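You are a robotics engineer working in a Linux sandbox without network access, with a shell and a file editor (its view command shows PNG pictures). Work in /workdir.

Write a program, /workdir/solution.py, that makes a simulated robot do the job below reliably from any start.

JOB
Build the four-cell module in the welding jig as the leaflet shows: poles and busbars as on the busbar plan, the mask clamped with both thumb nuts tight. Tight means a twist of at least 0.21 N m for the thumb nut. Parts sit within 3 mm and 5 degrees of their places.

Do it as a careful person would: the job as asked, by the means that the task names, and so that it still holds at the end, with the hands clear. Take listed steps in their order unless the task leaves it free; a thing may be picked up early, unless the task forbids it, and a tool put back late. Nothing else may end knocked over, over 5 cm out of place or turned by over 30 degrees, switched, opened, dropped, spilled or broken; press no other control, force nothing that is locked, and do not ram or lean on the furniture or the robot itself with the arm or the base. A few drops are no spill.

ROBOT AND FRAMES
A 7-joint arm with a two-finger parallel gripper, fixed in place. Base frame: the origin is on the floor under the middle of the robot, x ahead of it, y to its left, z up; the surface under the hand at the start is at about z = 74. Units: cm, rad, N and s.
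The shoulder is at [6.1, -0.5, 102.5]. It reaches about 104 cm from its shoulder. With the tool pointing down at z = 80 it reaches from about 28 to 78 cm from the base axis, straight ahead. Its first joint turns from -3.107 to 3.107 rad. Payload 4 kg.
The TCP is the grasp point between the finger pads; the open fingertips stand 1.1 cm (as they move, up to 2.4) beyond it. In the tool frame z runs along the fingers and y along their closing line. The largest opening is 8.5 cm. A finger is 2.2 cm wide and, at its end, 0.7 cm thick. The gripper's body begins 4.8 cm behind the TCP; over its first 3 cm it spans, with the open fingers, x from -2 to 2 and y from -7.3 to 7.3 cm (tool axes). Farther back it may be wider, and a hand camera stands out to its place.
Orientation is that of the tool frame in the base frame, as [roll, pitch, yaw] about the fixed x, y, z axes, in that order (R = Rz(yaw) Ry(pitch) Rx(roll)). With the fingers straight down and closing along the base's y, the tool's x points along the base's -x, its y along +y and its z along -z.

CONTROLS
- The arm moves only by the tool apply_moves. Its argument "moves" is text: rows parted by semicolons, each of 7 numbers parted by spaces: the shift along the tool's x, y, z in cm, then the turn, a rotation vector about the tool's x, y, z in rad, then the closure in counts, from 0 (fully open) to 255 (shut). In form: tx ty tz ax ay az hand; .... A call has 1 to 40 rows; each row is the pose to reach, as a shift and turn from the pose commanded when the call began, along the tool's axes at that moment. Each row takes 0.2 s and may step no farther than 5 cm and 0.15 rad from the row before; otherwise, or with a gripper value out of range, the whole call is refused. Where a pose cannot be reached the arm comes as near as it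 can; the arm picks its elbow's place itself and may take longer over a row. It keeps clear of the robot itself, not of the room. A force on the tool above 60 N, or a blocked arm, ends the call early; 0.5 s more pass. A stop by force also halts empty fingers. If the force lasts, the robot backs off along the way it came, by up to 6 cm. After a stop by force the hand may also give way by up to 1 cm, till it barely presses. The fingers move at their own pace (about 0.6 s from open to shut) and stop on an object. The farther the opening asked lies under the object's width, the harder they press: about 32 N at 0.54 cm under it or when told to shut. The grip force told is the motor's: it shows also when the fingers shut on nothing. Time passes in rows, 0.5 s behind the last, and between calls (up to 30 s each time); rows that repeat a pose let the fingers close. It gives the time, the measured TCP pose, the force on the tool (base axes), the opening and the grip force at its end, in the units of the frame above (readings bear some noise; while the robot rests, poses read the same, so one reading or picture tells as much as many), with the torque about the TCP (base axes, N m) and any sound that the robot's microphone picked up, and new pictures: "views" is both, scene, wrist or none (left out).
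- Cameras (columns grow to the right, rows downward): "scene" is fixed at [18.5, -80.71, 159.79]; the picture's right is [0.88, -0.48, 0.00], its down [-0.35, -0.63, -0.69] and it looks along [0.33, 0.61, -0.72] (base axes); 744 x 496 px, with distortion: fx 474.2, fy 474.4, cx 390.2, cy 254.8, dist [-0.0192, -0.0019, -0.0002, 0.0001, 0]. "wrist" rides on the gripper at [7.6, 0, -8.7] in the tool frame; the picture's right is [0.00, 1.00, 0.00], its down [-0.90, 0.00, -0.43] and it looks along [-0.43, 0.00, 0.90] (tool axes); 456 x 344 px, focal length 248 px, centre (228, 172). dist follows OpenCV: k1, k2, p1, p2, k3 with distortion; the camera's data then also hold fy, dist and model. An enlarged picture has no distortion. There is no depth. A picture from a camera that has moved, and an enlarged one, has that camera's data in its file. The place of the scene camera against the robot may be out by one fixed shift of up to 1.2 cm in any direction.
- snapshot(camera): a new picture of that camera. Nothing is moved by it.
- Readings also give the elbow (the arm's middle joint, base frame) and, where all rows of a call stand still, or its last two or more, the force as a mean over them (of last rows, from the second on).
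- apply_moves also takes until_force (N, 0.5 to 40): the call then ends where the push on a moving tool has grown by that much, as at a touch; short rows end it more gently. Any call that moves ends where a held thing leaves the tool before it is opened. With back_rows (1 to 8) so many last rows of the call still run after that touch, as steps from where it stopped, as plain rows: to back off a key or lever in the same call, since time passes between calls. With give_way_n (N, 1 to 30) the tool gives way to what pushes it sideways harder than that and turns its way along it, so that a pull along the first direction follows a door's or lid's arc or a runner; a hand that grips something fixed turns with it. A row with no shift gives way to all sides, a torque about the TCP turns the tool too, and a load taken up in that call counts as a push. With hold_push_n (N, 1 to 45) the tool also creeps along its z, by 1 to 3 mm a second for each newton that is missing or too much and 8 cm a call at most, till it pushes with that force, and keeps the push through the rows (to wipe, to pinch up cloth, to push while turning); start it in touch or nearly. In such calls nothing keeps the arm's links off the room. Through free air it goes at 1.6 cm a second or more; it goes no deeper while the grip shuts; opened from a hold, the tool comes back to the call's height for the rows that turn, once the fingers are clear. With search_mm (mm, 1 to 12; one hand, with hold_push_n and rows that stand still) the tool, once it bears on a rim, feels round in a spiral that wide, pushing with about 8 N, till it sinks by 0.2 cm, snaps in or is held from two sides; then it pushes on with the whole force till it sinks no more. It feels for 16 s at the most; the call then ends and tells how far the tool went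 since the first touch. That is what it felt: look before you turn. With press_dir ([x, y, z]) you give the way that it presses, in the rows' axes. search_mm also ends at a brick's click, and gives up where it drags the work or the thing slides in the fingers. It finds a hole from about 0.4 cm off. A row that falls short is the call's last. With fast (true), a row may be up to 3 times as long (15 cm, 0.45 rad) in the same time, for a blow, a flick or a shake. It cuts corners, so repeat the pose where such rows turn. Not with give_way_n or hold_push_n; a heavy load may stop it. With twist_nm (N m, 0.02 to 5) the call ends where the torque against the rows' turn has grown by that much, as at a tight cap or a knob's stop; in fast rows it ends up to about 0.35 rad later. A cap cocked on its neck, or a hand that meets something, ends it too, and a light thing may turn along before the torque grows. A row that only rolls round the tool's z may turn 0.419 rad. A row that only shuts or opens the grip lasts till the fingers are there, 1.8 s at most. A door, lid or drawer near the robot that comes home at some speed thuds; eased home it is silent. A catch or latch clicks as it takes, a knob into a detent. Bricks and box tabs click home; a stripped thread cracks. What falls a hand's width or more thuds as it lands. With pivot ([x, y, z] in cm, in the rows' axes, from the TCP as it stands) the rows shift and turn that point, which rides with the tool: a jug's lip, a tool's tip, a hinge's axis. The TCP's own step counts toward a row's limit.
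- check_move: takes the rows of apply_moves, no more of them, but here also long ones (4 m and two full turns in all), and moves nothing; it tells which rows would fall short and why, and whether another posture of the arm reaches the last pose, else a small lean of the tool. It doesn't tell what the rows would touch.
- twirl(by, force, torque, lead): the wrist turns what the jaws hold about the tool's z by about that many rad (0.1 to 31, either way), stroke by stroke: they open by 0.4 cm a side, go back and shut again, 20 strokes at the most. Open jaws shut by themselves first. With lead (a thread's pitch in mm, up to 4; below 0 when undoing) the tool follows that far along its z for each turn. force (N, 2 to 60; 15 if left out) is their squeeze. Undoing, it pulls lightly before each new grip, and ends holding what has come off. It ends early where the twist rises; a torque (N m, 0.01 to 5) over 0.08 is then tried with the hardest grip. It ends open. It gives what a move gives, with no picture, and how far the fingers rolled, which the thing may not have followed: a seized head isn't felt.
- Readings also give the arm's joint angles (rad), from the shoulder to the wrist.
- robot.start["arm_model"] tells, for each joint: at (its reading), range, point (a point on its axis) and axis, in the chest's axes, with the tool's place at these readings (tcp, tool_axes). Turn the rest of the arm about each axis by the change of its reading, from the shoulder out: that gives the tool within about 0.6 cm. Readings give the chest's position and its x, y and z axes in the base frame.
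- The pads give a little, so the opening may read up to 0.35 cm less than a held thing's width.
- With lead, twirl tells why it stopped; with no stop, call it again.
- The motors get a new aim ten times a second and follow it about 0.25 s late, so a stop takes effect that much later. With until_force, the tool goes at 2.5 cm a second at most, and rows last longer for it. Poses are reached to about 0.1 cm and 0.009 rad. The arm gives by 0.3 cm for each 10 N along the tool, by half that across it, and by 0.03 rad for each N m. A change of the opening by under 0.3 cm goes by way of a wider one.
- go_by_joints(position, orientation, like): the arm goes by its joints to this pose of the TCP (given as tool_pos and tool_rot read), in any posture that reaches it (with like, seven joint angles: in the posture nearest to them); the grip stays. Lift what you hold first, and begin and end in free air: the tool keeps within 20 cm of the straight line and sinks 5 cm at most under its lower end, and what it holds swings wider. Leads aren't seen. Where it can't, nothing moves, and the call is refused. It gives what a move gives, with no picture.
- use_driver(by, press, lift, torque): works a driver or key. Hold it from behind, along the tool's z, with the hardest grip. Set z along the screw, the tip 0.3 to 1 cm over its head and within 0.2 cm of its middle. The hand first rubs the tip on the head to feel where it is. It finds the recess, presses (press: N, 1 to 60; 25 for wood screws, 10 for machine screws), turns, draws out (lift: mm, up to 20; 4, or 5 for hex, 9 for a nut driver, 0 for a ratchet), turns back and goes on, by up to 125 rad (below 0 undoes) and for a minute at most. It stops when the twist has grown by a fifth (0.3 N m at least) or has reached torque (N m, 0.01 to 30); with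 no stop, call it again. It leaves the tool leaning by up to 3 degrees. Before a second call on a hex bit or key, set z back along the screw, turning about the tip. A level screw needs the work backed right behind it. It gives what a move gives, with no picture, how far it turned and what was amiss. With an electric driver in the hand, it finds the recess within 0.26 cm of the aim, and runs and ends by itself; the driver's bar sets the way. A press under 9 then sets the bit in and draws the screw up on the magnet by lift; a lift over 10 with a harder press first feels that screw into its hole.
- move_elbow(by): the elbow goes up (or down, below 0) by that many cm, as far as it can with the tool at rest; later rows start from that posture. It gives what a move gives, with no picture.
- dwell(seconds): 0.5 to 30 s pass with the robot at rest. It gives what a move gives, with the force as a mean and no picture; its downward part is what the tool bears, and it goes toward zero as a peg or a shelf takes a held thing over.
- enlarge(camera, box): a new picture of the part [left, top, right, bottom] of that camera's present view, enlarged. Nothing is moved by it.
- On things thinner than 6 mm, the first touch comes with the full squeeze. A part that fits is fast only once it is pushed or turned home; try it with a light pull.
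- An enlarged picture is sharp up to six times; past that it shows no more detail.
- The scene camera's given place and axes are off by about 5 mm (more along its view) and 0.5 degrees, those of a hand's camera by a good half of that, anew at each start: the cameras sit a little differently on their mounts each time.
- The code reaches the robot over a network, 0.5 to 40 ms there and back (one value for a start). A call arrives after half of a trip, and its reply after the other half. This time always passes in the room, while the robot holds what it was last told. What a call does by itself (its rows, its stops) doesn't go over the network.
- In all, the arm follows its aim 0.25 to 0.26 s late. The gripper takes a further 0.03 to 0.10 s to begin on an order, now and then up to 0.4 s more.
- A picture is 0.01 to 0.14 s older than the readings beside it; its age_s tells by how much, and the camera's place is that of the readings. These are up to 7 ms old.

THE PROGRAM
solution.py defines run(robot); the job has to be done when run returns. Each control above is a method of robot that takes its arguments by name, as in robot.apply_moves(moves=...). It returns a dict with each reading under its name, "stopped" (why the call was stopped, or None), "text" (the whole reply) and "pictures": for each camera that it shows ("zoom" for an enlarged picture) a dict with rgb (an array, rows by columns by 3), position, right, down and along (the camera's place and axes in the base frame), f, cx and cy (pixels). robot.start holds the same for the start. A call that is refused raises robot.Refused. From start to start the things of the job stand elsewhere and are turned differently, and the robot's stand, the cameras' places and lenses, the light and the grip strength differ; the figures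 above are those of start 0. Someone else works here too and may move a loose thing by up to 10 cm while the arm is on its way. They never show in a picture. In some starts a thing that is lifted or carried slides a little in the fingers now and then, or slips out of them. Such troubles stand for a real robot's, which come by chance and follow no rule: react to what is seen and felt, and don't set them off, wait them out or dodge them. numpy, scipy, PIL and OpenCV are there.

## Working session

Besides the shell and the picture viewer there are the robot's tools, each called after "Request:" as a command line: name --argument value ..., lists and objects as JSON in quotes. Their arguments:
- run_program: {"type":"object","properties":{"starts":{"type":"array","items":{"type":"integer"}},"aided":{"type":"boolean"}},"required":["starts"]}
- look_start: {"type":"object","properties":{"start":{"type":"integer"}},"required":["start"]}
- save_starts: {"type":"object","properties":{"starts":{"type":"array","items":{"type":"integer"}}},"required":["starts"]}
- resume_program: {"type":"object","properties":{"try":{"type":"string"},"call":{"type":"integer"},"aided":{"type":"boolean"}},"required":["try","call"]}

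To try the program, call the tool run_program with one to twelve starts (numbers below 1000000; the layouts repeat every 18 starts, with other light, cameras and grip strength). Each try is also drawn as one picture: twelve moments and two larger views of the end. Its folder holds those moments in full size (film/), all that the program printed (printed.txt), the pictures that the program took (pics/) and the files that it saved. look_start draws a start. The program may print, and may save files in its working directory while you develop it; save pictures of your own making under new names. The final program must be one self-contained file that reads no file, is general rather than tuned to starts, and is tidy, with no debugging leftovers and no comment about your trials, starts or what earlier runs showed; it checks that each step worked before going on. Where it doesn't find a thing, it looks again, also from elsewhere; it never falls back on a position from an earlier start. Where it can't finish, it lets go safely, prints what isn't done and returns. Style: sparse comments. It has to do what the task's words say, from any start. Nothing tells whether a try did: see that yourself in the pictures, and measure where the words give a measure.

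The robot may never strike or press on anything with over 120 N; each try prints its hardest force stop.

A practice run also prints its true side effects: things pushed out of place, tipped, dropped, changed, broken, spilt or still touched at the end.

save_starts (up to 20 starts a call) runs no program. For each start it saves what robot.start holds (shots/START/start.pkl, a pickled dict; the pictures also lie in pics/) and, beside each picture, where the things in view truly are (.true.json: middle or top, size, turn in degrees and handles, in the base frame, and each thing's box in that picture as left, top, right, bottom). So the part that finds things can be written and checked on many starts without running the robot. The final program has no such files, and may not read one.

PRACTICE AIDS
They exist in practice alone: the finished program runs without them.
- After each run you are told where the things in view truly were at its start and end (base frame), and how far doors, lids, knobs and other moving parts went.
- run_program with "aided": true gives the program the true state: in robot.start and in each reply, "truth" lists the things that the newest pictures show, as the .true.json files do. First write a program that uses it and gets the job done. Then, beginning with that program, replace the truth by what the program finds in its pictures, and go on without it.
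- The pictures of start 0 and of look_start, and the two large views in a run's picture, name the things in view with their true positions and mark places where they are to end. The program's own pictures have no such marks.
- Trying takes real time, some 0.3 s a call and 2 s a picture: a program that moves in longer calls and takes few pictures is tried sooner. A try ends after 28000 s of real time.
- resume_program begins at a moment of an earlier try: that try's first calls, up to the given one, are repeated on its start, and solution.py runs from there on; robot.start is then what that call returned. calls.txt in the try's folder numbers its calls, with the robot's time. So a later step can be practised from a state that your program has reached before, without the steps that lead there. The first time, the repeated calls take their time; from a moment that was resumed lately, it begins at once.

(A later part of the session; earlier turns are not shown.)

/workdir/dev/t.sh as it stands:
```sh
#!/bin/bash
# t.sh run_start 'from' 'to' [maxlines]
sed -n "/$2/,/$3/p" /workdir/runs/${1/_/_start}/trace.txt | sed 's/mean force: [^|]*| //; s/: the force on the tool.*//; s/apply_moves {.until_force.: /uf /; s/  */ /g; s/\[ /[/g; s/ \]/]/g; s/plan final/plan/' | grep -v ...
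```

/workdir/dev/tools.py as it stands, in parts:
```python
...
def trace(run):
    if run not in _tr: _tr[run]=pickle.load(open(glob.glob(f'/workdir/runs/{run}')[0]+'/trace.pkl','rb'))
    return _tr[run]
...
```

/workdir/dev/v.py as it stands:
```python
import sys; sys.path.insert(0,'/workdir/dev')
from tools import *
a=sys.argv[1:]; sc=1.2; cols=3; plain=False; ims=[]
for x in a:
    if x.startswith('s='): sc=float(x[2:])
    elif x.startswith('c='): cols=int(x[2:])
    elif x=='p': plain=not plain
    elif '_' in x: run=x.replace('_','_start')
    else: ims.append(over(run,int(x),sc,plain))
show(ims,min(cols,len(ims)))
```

```bash
cd /workdir/dev; W=150 ./t.sh 020_59 'STEP 14' 'does not go in' 40 | grep -v -E "give way F|lowered"; python - <<'E'
import re,glob,numpy as np
for f in sorted(glob.glob('/workdir/runs/0[12][08]_start*/trace.txt')):
    L=open(f).read().split('\n'); name=''; out=[]
    for i,l in enumerate(L):
        m=re.search(r'STEP \d+ ([a-z ]+)',l)
        if m: name=m.group(1).strip()
        if ' hover' in l:
            for k in L[i+1:i+3]:
                m=re.search(r'hold \[(.*?)\] pitch (\S+) (\S+)',k)
                if m:
                    p=np.array(m.group(1).split(),float); pit=float(m.group(2))
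                    z0={'end plate':9.4,'cell':9.56,'separator':10.05,'cover':1.8,'mask':2.8,'thumb nut':2.7}.get(name,2.57)
                    if abs(p[2]-z0)>.2 or abs(pit)>4: out.append('%s(%.1f,%.2f,%.0f;%s)'%(name.split()[0][:4],p[0],p[2]-z0,pit,m.group(3)))
    if out: print(f[14:25],' '.join(out))
E
```

```text
1102.1 #594 STEP 14 black end busbar [-0.093, 0.52, 0.052, 1.538, -0.058, 1.089, -1.407]
1102.1 #594 plan True open 4.0/1.8 run 2.2 lean 0.00/0.00 spin -0.74 merit 1.82 to [54.36 -16.9 86.6] r[-0.1 0.1 -90.]
1102.1 #594 take black end busbar[43.47 -41.48 75.8] r[0. -0. 89.9] 
1102.1 #594 plan True open 4.0/1.8 run 2.2 lean 0.00/0.00 spin -0.74 merit 1.82 to [54.36 -16.9 86.6] r[-0.1 0.1 -90.]
1107.0 #597 confirm black end busbar True [43.48 -41.46 75.8] r[-0. 0. 89.9] 0.83
1107.0 #597 plan True open 4.0/1.8 run 2.2 lean 0.00/0.00 spin -0.74 merit 1.82 to [54.36 -16.9 86.6] r[-0.1 0.1 -90.]
1111.6 #601 confirm black end busbar True [43.48 -41.44 75.8] r[-0. 0. 90.1] 0.86
1111.6 #601 confirm black end busbar True [43.48 -41.46 75.8] r[0. 0. 90.] 0.86
1116.8 #604 hover 
1124.6 #607 hold [-0.04 -0.01 2.56] pitch 0.7 0.79 jig [-1.66 -5.97 15.65] up [0.02 0.54] yaw -90.1 w 1.83 F [0.7 0.5 -1.1]
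1124.6 #607 insert 
1127.3 #610 hold [-0.04 -0.01 2.57] pitch 0.8 0.79 jig [-1.65 -5.89 12.43] up [-0.09 0.17] yaw -90.2 w 1.83 F [-0.5 0. -1.1]
1130.9 #612 uf 5.0} [54.44 -16.89 89.45] F [-0.8 0.6 0.7] w 1.83 stopped in row 4
1131.9 #614 hold [-0. 0. 2.57] pitch 2.6 0.79 jig [-1.55 -5.85 11.67] up [-0.11 2.03] yaw -90.2 w 1.83 F [0.3 0.3 0.8]
1135.4 #619 hold [0.09 -0. 2.57] pitch 0.7 0.81 jig [-1.69 -5.81 12.2] up [-0.08 -2.12] yaw -90.1 w 1.83 F [0. 0. -0.6]
1137.2 #622 hold [0.11 -0. 2.58] pitch -0.6 0.80 jig [-1.6 -5.92 12.16] up [-0.05 -1.62] yaw -90.1 w 1.83 F [-0.7 0.2 0.1]
1140.3 #624 uf 5.75} [54.36 -17.01 89.44] F [-0.2 0.2 0.5] w 1.83 stopped in row 4
1141.3 #626 hold [-0.01 -0. 2.58] pitch 0.2 0.76 jig [-1.63 -5.99 11.66] up [-0.05 -0.83] yaw -90.1 w 1.83 F [-1.1 0.5 0.7]
1144.8 #631 hold [0.1 -0. 2.58] pitch 0.0 0.80 jig [-1.64 -5.73 12.15] up [-0. -0.04] yaw -90.2 w 1.83 F [0.9 0. 0.7]
1148.1 #633 uf 6.5} [54.4 -16.84 89.44] F [-0.2 -0.3 0.9] w 1.83 stopped in row 6
1149.1 #635 hold [-0.02 0. 2.57] pitch 3.4 0.79 jig [-1.61 -5.75 11.68] up [-0.05 3.36] yaw -90.2 w 1.83 F [0.8 -1.5 0.4]
1152.8 #640 hold [0.04 0. 2.56] pitch 3.1 0.73 jig [-1.68 -5.9 12.1] up [0.33 -0.24] yaw -90.0 w 1.83 F [-0.2 -0.7 -0.1]
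1154.6 #643 hold [0.08 0. 2.58] pitch 0.6 0.76 jig [-1.64 -6.01 12.09] up [-0.08 -2.4] yaw -90.0 w 1.83 F [-0.3 -1.2 0.]
1158.0 #645 uf 7.25} [54.42 -17.18 89.42] F [0. 0.7 1.4] w 1.83 stopped in row 6
1159.0 #647 hold [-0.01 -0. 2.58] pitch 1.0 0.78 jig [-1.59 -6.05 11.66] up [-0.06 -1.98] yaw -90.0 w 1.83 F [0.2 1. 0.8]
1162.5 #652 hold [0.07 -0. 2.57] pitch 2.0 0.81 jig [-1.54 -5.86 12.22] up [-0.07 0.79] yaw -90.0 w 1.83 F [0.2 -0.3 -0.7]
1165.8 #654 uf 8.0} [54.46 -16.97 89.39] F [-0.3 0.9 0.9] w 1.83 stopped in row 5
1166.8 #656 hold [-0. 0. 2.58] pitch 2.0 0.82 jig [-1.53 -5.93 11.6] up [-0.06 0.78] yaw -90.1 w 1.83 F [0. 0.6 0.8]
1170.3 #661 hold [0.08 -0. 2.58] pitch 0.7 0.83 jig [-1.78 -5.85 12.19] up [0.29 -1.38] yaw -90.0 w 1.83 F [0. 0.3 0.3]
1173.8 #663 uf 8.75} [54.29 -16.98 89.41] F [0.8 -0.2 0.9] w 1.83 stopped in row 6
018_start36 end(-1.9,0.05,12;0.85) end(3.6,-0.47,-24;0.84) cove(2.9,-0.19,-11;0.91)
018_start37 end(-1.7,0.06,10;0.80) cell(-0.4,2.79,-1;0.78) cove(3.0,-0.39,-11;0.86)
018_start38 cell(-0.2,0.51,-1;0.69) cove(2.9,-0.23,-12;0.82) red(-0.3,0.36,1;0.82) mask(-1.3,0.53,-12;0.93)
018_start41 end(3.5,-0.48,-24;0.77)
018_start42 end(-2.1,0.29,11;0.85) end(0.0,0.75,-0;0.77) cove(2.9,-0.37,-11;0.85)
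018_start44 end(-1.9,0.02,12;0.87) cove(3.0,-0.31,-12;0.88)
018_start45 cell(0.0,0.26,-0;0.81) cove(3.0,-0.29,-11;0.84)
018_start47 end(0.1,0.29,-1;0.81) cove(2.9,-0.28,-11;0.86)
018_start48 end(-0.2,0.39,-0;0.79) cell(-0.1,0.35,-0;0.82) cove(2.9,-0.27,-11;0.83)
020_start55 end(-1.8,0.09,12;0.84) end(-0.2,2.23,-0;0.84) cell(-0.3,2.68,-2;0.82) cell(-0.2,1.60,-0;0.75) cove(3.0,-0.08,-7;0.92)
020_start57 cove(3.0,-0.11,-12;0.69) red(-0.1,0.21,-0;0.87)
020_start58 cove(3.0,-0.12,-11;0.91)
020_start59 end(0.0,0.84,-0;0.83) end(3.6,-0.46,-23;0.84) cove(2.9,-0.21,-12;0.90) mask(0.2,0.28,-11;0.94)
020_start60 end(-1.8,0.09,11;0.82) end(0.0,2.87,-0;0.77) cove(2.9,-0.24,-12;0.90)
020_start61 end(-1.8,0.08,11;0.82) cove(3.0,-0.28,-11;0.90)
020_start64 end(1.9,-0.02,-12;0.81) cell(-0.1,0.73,0;0.85) cove(3.0,-0.18,-11;0.90)
020_start66 cove(3.1,-0.16,-11;0.88)
020_start67 cove(3.0,-0.29,-11;0.74)
020_start68 end(1.5,0.07,-10;0.61)
020_start70 cove(3.0,-0.15,-12;0.89)
020_start71 end(1.6,0.12,-9;0.79) cell(-0.1,0.29,0;0.78) cove(2.8,-0.33,-12;0.79) link(-0.2,1.04,-19;0.80)
```

```bash
cd /workdir/dev; export OMP_NUM_THREADS=1; W=150 ./t.sh 020_59 'does not go in' 'STEP 16' 60 | grep -E "hold|lowered|inspect|left at|STEP"; grep -E "inspect (cover|link|red|end plate|cell)" ../runs/020_start59/trace.txt | cut -c1-120; python v.py s=1.1 c=3 p 020_59 607 614 626
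```

```text
1208.3 #700 hold [-0.05 -0. 2.55] pitch 7.5 0.82 jig [12.41 2.61 2.87] up [-0.47 -0.2] yaw 180.0 w 1.83 F [-0.5 -0.3 -0.7]
1215.7 #704 left at [12.56 2.52 -1.06] r[0.1 -0. -179.8]
1235.7 #717 STEP 14 black end busbar [-0.117, 0.225, 0.319, 1.936, -0.141, 0.709, -2.018]
1257.3 #730 hold [-0.05 -0. 2.57] pitch 1.1 0.83 jig [-1.79 -5.91 15.59] up [0.02 1.17] yaw -90.1 w 1.82 F [-0.1 0.4 0.]
1260.0 #733 hold [-0.03 0. 2.56] pitch 1.0 0.81 jig [-1.64 -5.86 12.39] up [-0.03 -0.07] yaw -90.2 w 1.82 F [0.1 0.4 -0.1]
1263.7 #735 lowered to 0.03
1266.5 #737 left at [-1.54 -5.96 11.43] r[0.1 -0. -90.1]
1267.5 #739 inspect black end busbar [0.05 0.01 -0.04] r[0.5 0.3 0.] 0.89 ev 58
1267.5 #739 STEP 15 mask [-0.738, 0.686, -0.688, 1.417, 0.426, 1.196, 1.576]
1300.2 #752 hold [-1.58 0.02 3.65] pitch 49.5 0.93 jig [-14.48 -0.49 2.17] up [0.15 4.52] yaw -90.2 w 5.43 F [0.8 0.3 -3.4]
1307.7 #756 left at [-14.47 -0.56 -1.29] r[0.2 0. -90.]
1332.5 #769 hold [0.24 0.01 3.08] pitch -11.3 0.94 jig [-0.1 0.06 17.14] up [-0.1 -0.04] yaw -90.0 w 5.4 F [-0.4 0.7 -2.3]
1335.3 #772 hold [0.24 0.01 3.07] pitch -11.3 0.87 jig [0.04 0.07 13.98] up [-0.12 -0.07] yaw -90.0 w 5.4 F [-0.1 -0.9 -3.2]
1341.6 #776 lowered to 0.06
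1344.4 #778 left at [0.02 -0.02 11.61] r[0.2 0. -89.9]
1345.4 #780 inspect mask [0.03 -0.03 0.12] r[-0.3 -0.1 0.] 0.91 ev 181
1345.4 #780 STEP 16 thumb nut [-0.283, 0.62, 0.122, 1.365, -0.269, 1.248, -1.087]
 255.3 #108  inspect end plate [-0.13  0.04 -0.21] r[ 0.2  0.  -0. ] 0.81 ev 29
 295.1 #132  inspect end plate [ 0.23  0.07 -0.17] r[ 0.1 -0.1  0.3] 0.78 ev 23
 456.8 #241  inspect cell [-0.07  0.02 -0.02] r[-0.   0.6 -0.7] 0.66 ev 19
 499.0 #272  inspect cell [ 0.09 -0.02 -0.01] r[ 0.  -0.6 -0.2] 0.68 ev 19
 544.8 #299  inspect cell [-0.02 -0.04 -0.02] r[-0.4  0.3  0.1] 0.76 ev 19
 851.5 #434  inspect cell [0.02 0.   0.1 ] r[ 0.3 -0.5 -0. ] 0.73 ev 19
 892.8 #457  inspect cover [-0.03  0.   -0.08] r[0.6 0.  0.1] 0.86 ev 141
1000.5 #523  inspect link busbar [-0.01  0.01 -0.03] r[ 0.3 -0.4  0.1] 0.91 ev 62
1033.7 #547  inspect link busbar [-0.11  0.05  0.03] r[-0.2 -1.1 -0.2] 0.86 ev 60
1070.1 #572  inspect link busbar [0.07 0.03 0.04] r[0.3 0.5 0.2] 0.89 ev 63
1102.1 #594  inspect red end busbar [-0.02 -0.07  0.23] r[-0.1  1.4  1.4] 0.75 ev 59
```

View /tmp/a.png

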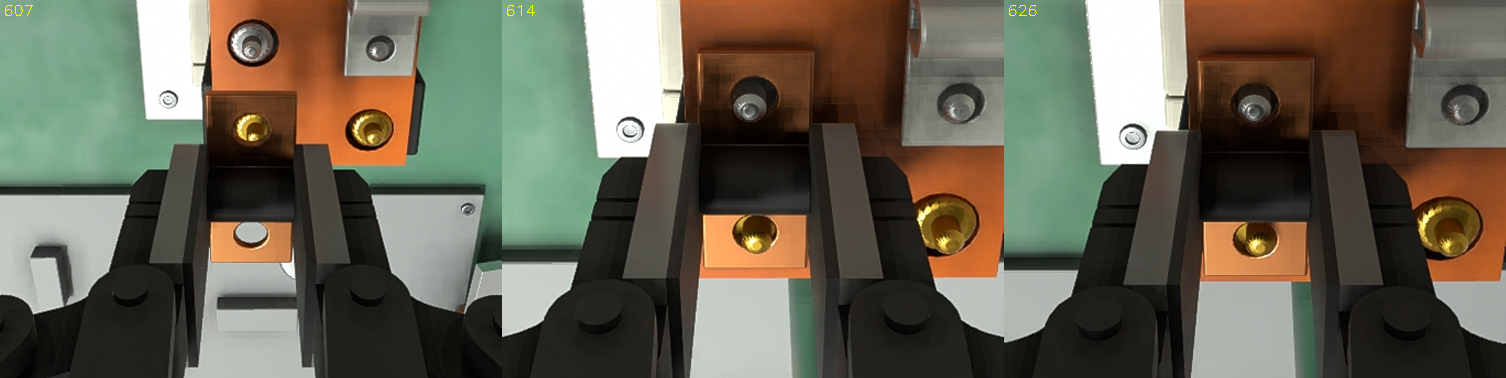

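```bash
cd /workdir/dev; ls -la; wc -l *.py; cat make.sh
```

```text
total 56612
drwxr-xr-x 3 agent agent     4096 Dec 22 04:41 .
drwxr-xr-x 8 agent agent     4096 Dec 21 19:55 ..
-rw-r--r-- 1 agent agent     2626 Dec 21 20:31 a_base.py
-rw-r--r-- 1 agent agent     8021 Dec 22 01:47 b_arm.py
-rw-r--r-- 1 agent agent    16700 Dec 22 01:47 c_vision.py
-rw-r--r-- 1 agent agent    10057 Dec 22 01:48 d_shapes.py
-rw-r--r-- 1 agent agent 41931388 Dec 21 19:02 data0.pkl
-rw-r--r-- 1 agent agent 15702737 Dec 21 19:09 data1.pkl
-rw-r--r-- 1 agent agent    18875 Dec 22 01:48 e_find.py
-rw-r--r-- 1 agent agent      148 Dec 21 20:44 ed.py
-rw-r--r-- 1 agent agent     1886 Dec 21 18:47 explib.py
-rw-r--r-- 1 agent agent     6061 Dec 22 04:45 f_bench.py
-rw-r--r-- 1 agent agent     1536 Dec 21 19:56 find_all.py
-rw-r--r-- 1 agent agent      278 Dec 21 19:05 fix0.pkl
-rw-r--r-- 1 agent agent    10514 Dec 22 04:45 g_move.py
-rw-r--r-- 1 agent agent    12107 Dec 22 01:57 h_plan.py
-rw-r--r-- 1 agent agent     7360 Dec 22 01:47 i_handle.py
-rw-r--r-- 1 agent agent    14330 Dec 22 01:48 j_job.py
-rwxr-xr-x 1 agent agent      123 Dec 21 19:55 make.sh
-rw-r--r-- 1 agent agent      537 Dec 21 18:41 mont.py
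drwxr-xr-x 5 agent agent     4096 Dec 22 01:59 old
-rw-r--r-- 1 agent agent     1149 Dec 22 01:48 plan_all.py
-rw-r--r-- 1 agent agent     1719 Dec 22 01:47 resume.py
-rwxr-xr-x 1 agent agent      357 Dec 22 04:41 t.sh
-rw-r--r-- 1 agent agent     7291 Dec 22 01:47 tools.py
-rw-r--r-- 1 agent agent    40928 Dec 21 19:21 truth.pkl
-rw-r--r-- 1 agent agent      960 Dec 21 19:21 truth.py
-rw-r--r-- 1 agent agent      375 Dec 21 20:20 v.py
-rw-r--r-- 1 agent agent     4056 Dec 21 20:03 world0.pkl
-rw-r--r-- 1 agent agent     4072 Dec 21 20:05 world1.pkl
-rw-r--r-- 1 agent agent     4024 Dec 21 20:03 world10.pkl
-rw-r--r-- 1 agent agent     4088 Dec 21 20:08 world11.pkl
-rw-r--r-- 1 agent agent     4040 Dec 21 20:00 world12.pkl
-rw-r--r-- 1 agent agent     4056 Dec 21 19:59 world13.pkl
-rw-r--r-- 1 agent agent     4056 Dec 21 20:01 world14.pkl
-rw-r--r-- 1 agent agent     4104 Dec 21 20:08 world15.pkl
-rw-r--r-- 1 agent agent     4088 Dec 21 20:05 world16.pkl
-rw-r--r-- 1 agent agent     4088 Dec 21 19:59 world17.pkl
-rw-r--r-- 1 agent agent     4088 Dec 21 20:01 world2.pkl
-rw-r--r-- 1 agent agent     4072 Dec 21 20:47 world3.pkl
-rw-r--r-- 1 agent agent     4104 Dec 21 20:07 world4.pkl
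-rw-r--r-- 1 agent agent     4040 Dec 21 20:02 world5.pkl
-rw-r--r-- 1 agent agent     4088 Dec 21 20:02 world6.pkl
-rw-r--r-- 1 agent agent     4040 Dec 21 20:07 world7.pkl
-rw-r--r-- 1 agent agent     4056 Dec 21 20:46 world8.pkl
-rw-r--r-- 1 agent agent     4056 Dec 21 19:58 world9.pkl
-rw-r--r-- 1 agent agent     2918 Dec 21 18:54 x_data.py
-rw-r--r-- 1 agent agent     1497 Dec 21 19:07 x_data2.py
-rw-r--r-- 1 agent agent      800 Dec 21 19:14 x_data3.py
-rw-r--r-- 1 agent agent     6780 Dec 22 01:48 x_dev.py
   110 a_base.py
   166 b_arm.py
   342 c_vision.py
   231 d_shapes.py
   345 e_find.py
     2 ed.py
    38 explib.py
   118 f_bench.py
    22 find_all.py
   198 g_move.py
   219 h_plan.py
   151 i_handle.py
   311 j_job.py
    12 mont.py
    18 plan_all.py
    26 resume.py
   122 tools.py
    16 truth.py
    10 v.py
    47 x_data.py
    21 x_data2.py
    12 x_data3.py
   121 x_dev.py
  2658 total
#!/bin/sh
cd /workdir/dev; cat [a-w]_*.py "$@" > ../solution.py; python -m py_compile ../solution.py; wc -l ../solution.py
```

```bash
cd /workdir/dev; cat j_job.py
```

```text
# ---------------------------------------------------------------- the job

# Heights above its seat at which a part enters something narrow.
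GATES = {PLATE: (WALL_TOP,), SEPARATOR: (WALL_TOP,), CELL: (STACK_TOP, 9.8, WALL_TOP), COVER: (1.0, 0.4),
         LINK: (0.6,), RED_BAR: (0.6,), BLACK_BAR: (0.6,), MASK: (2.1, 0.45), NUT: (0.5,)}
NUDGES = [(0, 0), (0, 0), (0, 1), (0, -1), (1, 0), (-1, 0), (0, 2), (0, -2)]
QUARTER = rot(PI / 2 * EZ)
MASK_SEAT = BOSS_TOP + 0.15
PITCH, THREAD_START = 0.125, 0.95
SNUG, TIGHT = 0.07, 0.32
PATIENCE = 8

# The module in the order of the leaflet, in the jig's frame: x to the back, y to the left.
STEPS = (
    [(PLATE, pose([0, y, 0], QUARTER)) for y in PLATE_SEATS]
    + [(SEPARATOR, pose([0, y, 0], QUARTER)) for y in SLOT_SEATS]
    + [(CELL, pose([0, y, 0], QUARTER.T if k % 2 else QUARTER)) for k, y in enumerate(CELL_SEATS)]
    + [(COVER, pose([0, 0, STACK_TOP], QUARTER))]
    + [(LINK, pose([x * POLE_ROW, y, BOSS_TOP], QUARTER)) for x, y in zip((1, -1, 1), SLOT_SEATS)]
    + [(shape, pose([-POLE_ROW, y, BOSS_TOP], QUARTER)) for shape, y in ((RED_BAR, 5.92), (BLACK_BAR, -5.92))]
    + [(MASK, pose([0, 0, MASK_SEAT], QUARTER))]
    + [(NUT, pose([0, y, MASK_SEAT + 1.9])) for y in POST_SEATS]
)


class Builder(Handler):
    """Fits the parts one after the other."""

    clamped = False

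    def seats(self, shape, seat):
        """The poses that count as the seat."""
        seat = self.bench.jig.T @ seat
        if shape is NUT:
            return [seat @ pose(rotation=rot(angle * EZ)) for angle in np.arange(0, 2 * PI, PI / 6)]
        return [seat] if shape is CELL else [seat, seat @ HALF_TURN]

    def sits(self, body, seats):
        apart = body.middle - apply(seats[0], body.shape.middle)
        if body.shape is NUT:
            return np.linalg.norm(apart[:2]) < 0.3 and -0.4 < apart[2] < THREAD_START + 0.25 and body.T[2, 2] > 0.98
        return np.linalg.norm(apart) < 0.28 and min(gap(body.T, seat)[1] for seat in seats) < 0.07

    def choose(self, shape, seats):
        """The part of this shape to be fitted next: one that is in the way, or else the handiest."""
        bench = self.bench
        if not any(body.shape is shape for body in bench.loose):
            self.search_table([shape], True)
        bodies = [body for body in bench.loose if body.shape is shape]
        bodies.sort(key=lambda body: np.linalg.norm(body.middle - self.arm.shoulder) - 50 * body.T[2, 2]
                    - 200 * (clearance(shape, body.T, [bench.jig])[0] < 1))
        if not bodies:
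            raise Trouble("no %s is in sight" % shape.name)
        for body in bodies:
            if self.grippable(body, seats):
                return body
        if not (self.setbacks and self.make_way(bodies[0], seats)) and self.setbacks % 3 == 2:
            bench.forget(bodies[0])
            raise Trouble("what seemed a %s cannot be gripped" % shape.name)
        return bodies[0]

    def make_way(self, body, seats):
        """Moves aside a part that keeps the fingers from the body, if there is one."""
        loose = self.bench.loose
        for other in [other for other in loose if other is not body and clearance(body.shape, body.T, [other], 9)[0] < 9]:
            loose.remove(other)
            hinders = self.grippable(body, seats)
            loose.append(other)
            if hinders and self.grippable(other, []):
                self.set_down(self.take(other, [])[0])
                return True
        return False

    def fetch(self, shape, seats):
        """Ends with such a part in the grip that it is fitted in; returns its seat."""
        body = self.choose(shape, seats)
        for _ in range(5):
            goal, final = self.take(body, seats)
            if final:
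                return goal
            self.set_down(goal)
            body = self.bench.loose[-1]
        raise Trouble("the %s could not be set upright" % shape.name, body.middle)

    def height(self, seat):
        return (self.arm.measured() @ self.held.T)[2, 3] - seat[2, 3]

    def line_up(self, goal):
        """Brings the held part to a pose close by, checking in pictures."""
        corners = np.array([self.held.shape.low, self.held.shape.high * [1, 1, 0]])
        T = goal @ inv(self.held.T)
        for _ in range(2):
            self.go([T], 0.8)
            view = self.measure_hold()
            if np.abs(apply(view.tool @ self.held.T, corners) - apply(goal, corners))[:, :2].max() < 0.09:
                break
            T = goal @ inv(self.held.T) @ blend(np.eye(4), inv(view.tool) @ self.arm.aim, 0.4)
        else:
            self.go([T], 0.8)

    def hover(self, seat):
        """Carries the part to just above its seat."""
        held = self.held
        self.travel(shifted(seat, (GATES[held.shape][0] + 3.5) * EZ) @ inv(held.T))
        self.measure_hold(True)
        T = seat @ inv(held.T)
        if not self.arm.allows(T) or self.room(T[None], held.width)[0] < -0.35 or lean(T) > 0.1 and held.shape is NUT:
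            raise Trouble("the %s sits askew in the fingers" % held.shape.name)

    def lower(self, seat, firmness):
        """Lowers the part, slowly where it is narrow, till something bears it."""
        for gate in GATES[self.held.shape] + (0,):
            for level, speed, force in ((gate + 0.35, 0.5, 9), (gate - 0.45, 0.12, 5)):
                drop = self.height(seat) - level
                if drop > 0.2 and not self.go([shifted(self.arm.aim, -drop * EZ)], speed, until_force=force * firmness):
                    return

    def give_way(self):
        """Moves with a push from the side, if there is one."""
        push = self.arm.rest() * [1, 1, 0]
        if np.linalg.norm(push) < 1.2:
            return False
        give = 0.015 + 0.0003 * np.sum(self.held.T[:3, 3] ** 2)
        self.go([shifted(self.arm.aim, 0.3 * EZ + unit(push) * min(give * np.linalg.norm(push), 0.2))], 0.3)
        return True

    def insert(self, seat):
        shape = self.held.shape
        level, stops = GATES[shape][0] + 0.4, []
        for attempt, nudge in enumerate(NUDGES):
            self.line_up(shifted(seat, np.r_[0.12 * np.array(nudge), level]))
            for _ in range(4):
                self.lower(seat, 1 + 0.15 * attempt)
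                if self.height(seat) > 0.15:
                    self.measure_hold()
                level = self.height(seat) + 0.5
                if level < 0.7:
                    return
                if not self.give_way():
                    # Twice at one height deep in the jig is its floor: the part has slid in the fingers.
                    stops.append(self.arm.aim[2, 3])
                    if level < GATES[shape][-1] - 1.5 and np.ptp(stops[-2:]) < 0.15 < len(stops) - 1:
                        return
                    break
            self.go([shifted(self.arm.aim, (level - self.height(seat)) * EZ)], 0.5)
        self.go([shifted(self.arm.aim, (GATES[shape][0] + 1 - level) * EZ)], 0.6)
        raise Trouble("the %s does not go in" % shape.name, seat[:3, 3])

    def inspect(self, body, seat):
        """Checks in a picture that the part which was let go sits in its seat."""
        self.arm.rest()
        view = self.picture(apply(body.T, [0, 0, body.shape.high[2] - 1]), min(body.shape.radius, 9) + 0.6)
        seated = Body(body.shape, seat)
        fit([body], [view], self.bench.scene(), (0.4, 0.2, 0.1), np.array([0.2, 0.2, 0.2, 0.05, 0.05, 0.05]))
        fit([seated], [view], self.bench.scene(), (0.25, 0.15, 0.1), np.array([0.05, 0.05, 0.02, 0.01, 0.01, 0.02]))
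        likely = [other for other in (body, seated) if other.score > max(0.4, body.score - 0.12)]
        if not any(self.sits(other, [seat]) for other in likely):
            self.bench.loose.append(body)
            raise Trouble("the %s is not seen in its seat" % body.shape.name, body.middle)

    def reach_for(self, nut):
        """Puts the open fingers round a nut that is on its stud."""
        arm = self.arm
        position = nut.middle - NUT.middle + fitting_grips(NUT)[0].T[:3, 3]
        T = pose(position, axes(-EZ, arm.aim[:3, 1]))
        if gap(arm.aim, T)[0] < 0.25 and arm.width > 3.5:
            return
        arm.set_opening(4.4)
        if np.linalg.norm((arm.aim[:3, 3] - position)[:2]) > 0.6:
            self.go([backed(arm.aim, 3)], 0.8)
            T = arm.with_spin(position, -EZ, 0)
            self.travel(backed(T, 3))
        if not self.go([T], 0.5, until_force=8) and gap(arm.aim, T)[0] > 0.4:
            self.go([backed(arm.aim, 3)], 1.0)
            raise Trouble("the fingers met something beside the thumb nut", nut.middle)

    def nut_gap(self, nut, seat):
        """Measures how far the nut between the open fingers stands above the mask."""
        self.arm.rest()
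        view = self.picture(nut.middle, 2.8)
        tries = [Body(NUT, pose([*seat[:2, 3], nut.middle[2] - NUT.middle[2] - drop])) for drop in (0, 0.3, 0.6, -0.3)]
        for body in tries:
            fit([body], [view], self.bench.scene(nut), (0.3, 0.15, 0.1), np.array([0.03, 0.03, 0.5, 0.02, 0.02, 1e-3]))
        best = max(tries, key=lambda body: body.score)
        if best.score < 0.45 or not self.sits(best, [seat]):
            self.go([backed(self.arm.aim, 4)], 0.8)
            raise Trouble("the thumb nut is not seen on its stud", nut.middle)
        nut.T, nut.score = pose([*seat[:2, 3], best.T[2, 3]]), best.score
        return nut.T[2, 3] - seat[2, 3]

    def run_down(self, nut, seat):
        """Screws the nut down till it is just short of the mask, which one nut alone would tip."""
        height = start = self.nut_gap(nut, seat)
        for count in range(7):
            if height < 0.34:
                return
            if count >= 2 and height > start - 0.15:
                break
            self.reach_for(nut)
            turn, snug = self.arm.twirl(min((height - 0.22) / PITCH * 2 * PI, 15.7), SNUG, PITCH)
            nut.T[2, 3] -= turn / (2 * PI) * PITCH / 2
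            height = self.nut_gap(nut, seat)
            if snug and height < 0.5:
                return
            if snug:
                self.arm.twirl(-3, TIGHT, PITCH)
        self.go([backed(self.arm.aim, 4)], 0.8)
        nut.caught = height < THREAD_START - 0.25
        raise Trouble("the thumb nut does not run down its stud", nut.middle)

    def tighten(self, torque):
        """Turns the nut between the fingers till the torque is met; returns how far that was."""
        total = 0
        for _ in range(4):
            turn, met = self.arm.twirl(15.7, torque, PITCH)
            total += turn
            if met:
                return total
        self.go([backed(self.arm.aim, 4)], 0.8)
        raise Trouble("a thumb nut does not get tight")

    def clamp(self):
        """Brings the mask down level, then tightens the nuts by turns till neither gives any more."""
        nuts = self.bench.mounted[-2:]
        self.reach_for(nuts[1])
        turn = self.tighten(SNUG) - self.arm.twirl(-4, TIGHT, PITCH)[0]
        nuts[1].T[2, 3] -= turn / (2 * PI) * PITCH
        for count, nut in enumerate(nuts * 4):
            self.reach_for(nut)
            turn = self.tighten(TIGHT)
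            nut.T[2, 3] -= turn / (2 * PI) * PITCH
            self.clamped = count >= 2 and turn < 0.25
            if self.clamped:
                break
        self.go([backed(self.arm.aim, 3)], 0.8)
        if not self.clamped:
            raise Trouble("the thumb nuts keep giving")

    def mount(self, shape, seat):
        """Returns the part once it sits in its seat."""
        bench, seats = self.bench, self.seats(shape, seat)
        there = [body for body in bench.loose if body.shape is shape and self.sits(body, seats)]
        if there and getattr(there[0], "caught", True):
            body = there[0]
            if shape is NUT:
                self.reach_for(body)
        else:
            seat = self.fetch(shape, seats)
            self.hover(seat)
            self.insert(shifted(seat, THREAD_START * EZ * (shape is NUT)))
            body = self.let_go(0 if shape is NUT else 4)
            if shape is not NUT:
                self.inspect(body, seat)
                body.T = seat
            bench.loose.append(body)
        if shape is NUT:
            self.run_down(body, seats[0])
        bench.loose.remove(body)
        return body

    def recover(self, trouble):
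        if self.held is not None:
            self.put_aside()
        if trouble.place is not None:
            self.look_again(trouble.place)
            if self.bench.lacking(STOCK) and self.setbacks == 1:
                self.search_table(STOCK)

    def build(self):
        mounted, surveyed, trouble = self.bench.mounted, False, None
        while not self.clamped and self.setbacks < PATIENCE:
            try:
                if trouble is not None:
                    self.recover(trouble)
                if not surveyed:
                    self.take_stock()
                    surveyed = True
                elif len(mounted) < len(STEPS):
                    mounted.append(self.mount(*STEPS[len(mounted)]))
                else:
                    self.clamp()
                self.setbacks, trouble = 0, None
            except Trouble as setback:
                print("Setback: %s." % setback)
                self.setbacks, trouble = self.setbacks + 1, setback

    def withdraw(self):
        """Puts down whatever is held and takes the hand clear."""
        for _ in range(3):
            try:
                if self.held is not None:
                    self.put_aside()
                up = self.way_up(self.arm.aim, self.arm.width) or [self.arm.aim]
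                self.go(up + [backed(up[-1], 5)] * self.arm.reaches(backed(up[-1], 5)))
                return
            except Trouble as setback:
                print("Setback: %s." % setback)


def run(robot):
    builder = Builder(robot)
    builder.build()
    builder.withdraw()
    if builder.clamped:
        print("The module is built and both thumb nuts are tight.")
    else:
        left = collections.Counter(shape.name for shape, _ in STEPS[len(builder.bench.mounted):])
        print("Not done:", ", ".join(["fitting %d x %s" % (count, name) for name, count in left.items()]
                                     + ["tightening the thumb nuts"]))
```

```bash
cd /workdir/dev; cat i_handle.py
```

```text
# ---------------------------------------------------------------- picking up and setting down

SQUARE_HOLD = np.array([0.3, 0.03, 0.1, 0.004, 0.1, 0.004])
SKEW_HOLD = np.array([0.4, 0.2, 0.4, 0.15, 0.15, 0.02])


class Handler(Planner):
    """Picks parts up and sets them down."""

    def approach(self, T):
        """Goes straight to a pose nearby if that way is free."""
        poses = dense([self.arm.aim, T])
        gaps = self.room(poses, self.arm.width, self.held)
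        turn = abs(self.arm.spin(T) - self.arm.present_spin())
        if gap(poses[0], T)[0] < 20 and turn < 0.8 and gaps.min() > min(gaps[0], gaps[-1], 1) - 0.1:
            self.go([T], 2.5)
        else:
            self.travel(T)

    def expect(self, body, views):
        if not self.bench.confirm(body, views):
            raise Trouble("the %s is no longer where it was" % body.shape.name, body.middle)

    def look_from_afar(self, body, pick):
        """Makes sure from a safe height that the body and the tall things round it are still in their places."""
        arm = self.arm
        T = backed(body.T @ pick.grip.T, pick.run)
        far = [P for P in (backed(T, d) for d in (11, 8, 5, 2)) if arm.reaches(P) and self.way_up(P, MAX_OPENING)
               and self.room(P[None], MAX_OPENING)[0] > 1]
        self.travel(far[0] if far else self.way_up(T, pick.opening)[-1])
        arm.rest()
        tall = [other for other in self.bench.loose if other is not body and other.shape in (CELL, PLATE)
                and np.linalg.norm(other.middle - body.middle) < 22 and not self.setbacks]
        views = [self.picture(body.middle, body.shape.radius + 1.5)]
        self.expect(body, views)
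        whole = [self.picture()] if tall else []
        for other in tall:
            if self.bench.exposure(other, whole) > 0.7:
                self.expect(other, whole)
        return views

    def close_on(self, body, pick, views):
        """Looks once more from close by, puts the fingers round the body and shuts them."""
        arm = self.arm
        arm.set_opening(pick.opening)
        self.approach(backed(body.T @ pick.grip.T, pick.run))
        arm.rest()
        close = [self.picture(body.middle, body.shape.radius + 0.5)]
        self.expect(body, close)
        self.bench.confirm(body, close + views)
        T = body.T @ pick.grip.T
        if gap(arm.aim, T)[1] > 0.2:
            raise Trouble("the %s lies otherwise than it seemed" % body.shape.name)
        self.go([backed(T, pick.run - 0.3), T], 0.5, until_force=8)
        if gap(arm.aim, T)[0] > 0.45:
            self.go([backed(arm.aim, pick.run)], 1.0)
            raise Trouble("the fingers met something beside the %s" % body.shape.name, body.middle)
        arm.set_opening(0)
        if arm.width > pick.grip.width + 0.3:
            arm.rest(1.0)
        width = arm.width
        if abs(width - pick.grip.width) > 0.45:
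            arm.set_opening(pick.opening)
            self.go([backed(arm.aim, pick.run)], 1.0)
            raise Trouble("the grip on the %s is %.1f cm wide" % (body.shape.name, width), body.middle)

    def take(self, body, seats):
        """Grips the body and lifts it. Returns where it is to go and whether that is its seat."""
        arm = self.arm
        views = self.look_from_afar(body, self.plan(body, seats)[0])
        pick, goal, final = self.plan(body, seats)
        self.close_on(body, pick, views)
        self.bench.loose.remove(body)
        self.held = Body(body.shape, inv(pick.grip.T), True)
        self.held.anchor, self.held.width, self.held.reading = self.held.T, pick.grip.width, arm.width
        if not self.go([shifted(arm.aim, 2.6 * EZ)], 0.5, until_force=20):
            self.bench.loose.append(self.let_go())
            raise Trouble("the %s does not come free" % body.shape.name, body.middle)
        return goal, final

    def measure_hold(self, anew=False):
        """Finds the part's pose between the fingers; anew, it also allows for its having slid."""
        held, arm = self.held, self.arm
        arm.rest()
        self.check_hold()
        radius = min(held.shape.radius, 9) + (1.5 if anew else 0.6)
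        view = self.picture(apply(arm.aim @ held.T, held.shape.middle), radius)
        square = np.abs(held.T[1, :3]).max() > 0.998 or held.shape is NUT
        slack, scene = SQUARE_HOLD if square else SKEW_HOLD, self.bench.scene()
        before = held.T
        fit([held], [view], scene, (0.5, 0.25, 0.1), slack, [held.anchor])
        if anew or held.score < 0.6:
            for T in slid_poses(held.shape, before, view, square):
                other = Body(held.shape, T, True)
                fit([other], [view], scene, (0.4, 0.2, 0.1), slack * [1, 1, 3, 1, 1, 1])
                if other.score > held.score + 0.06:
                    held.T, held.anchor, held.score = other.T, other.T, other.score
        if held.score < 0.4:
            held.T = before
            arm.rest()
            self.check_hold()
            raise Trouble("the %s is not seen in the fingers" % held.shape.name, arm.aim[:3, 3])
        return view

    def let_go(self, run=4.0):
        """Opens the fingers and backs away from the part, which is returned as it then stands."""
        arm, held = self.arm, self.held
        body = Body(held.shape, arm.measured() @ held.T)
        poses = np.array([backed(arm.aim, d) for d in (0.3, 1, 2, 3)])
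        openings = [min(held.width + spare, MAX_OPENING) for spare in (1.6, 1.1, 0.7)]
        self.held = None
        arm.set_opening(max(openings, key=lambda opening: round(min(self.room(poses, opening).min(), 0.2), 2)))
        if run:
            self.go([backed(arm.aim, run)], 0.8)
        return body

    def set_down(self, place):
        """Lowers the held part till it, or else a fingertip, touches the table."""
        held, ground = self.held, self.bench.ground
        self.travel(shifted(place, 4 * EZ) @ inv(held.T))
        try:
            self.measure_hold(True)
        except Trouble:
            if self.held is None:
                raise
        T = place @ inv(held.T)
        if not self.arm.reaches(T) or lean(T) > MAX_LEAN + 0.2:
            T = self.arm.aim
        T = shifted(T, (ground - min(lowest(held.shape, T @ held.T), lowest(hand_shape(held.width, True), T))) * EZ)
        if self.go([shifted(T, 2 * EZ), shifted(T, 0.6 * EZ)], 0.5, until_force=8):
            self.go([shifted(T, -0.6 * EZ)], 0.12, until_force=3)
        body = self.let_go(5)
        body.T = shifted(body.T, (ground - lowest(body.shape, body.T)) * EZ)
        self.bench.loose.append(body)

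    def put_aside(self):
        """Leaves the held part on a bare place of the table."""
        held = self.held
        body, grip = Body(held.shape, self.arm.aim @ held.T), Grip(inv(held.T), held.width)
        spots = self.free_spots(body)
        for rest in self.rests(held.shape):
            if lean(pose(rotation=rest) @ grip.T) < MAX_LEAN:
                place = self.resting_place(body, grip, rest, spots)
                if place is not None:
                    return self.set_down(place)
        if not spots:
            raise Trouble("there is no place to put the %s down" % held.shape.name)
        T = self.arm.with_spin(spots[0], -EZ, 0)
        self.set_down(shifted(T @ held.T, (T[2, 3] - min(lowest(held.shape, T @ held.T), T[2, 3] - 2.5)) * EZ))
```

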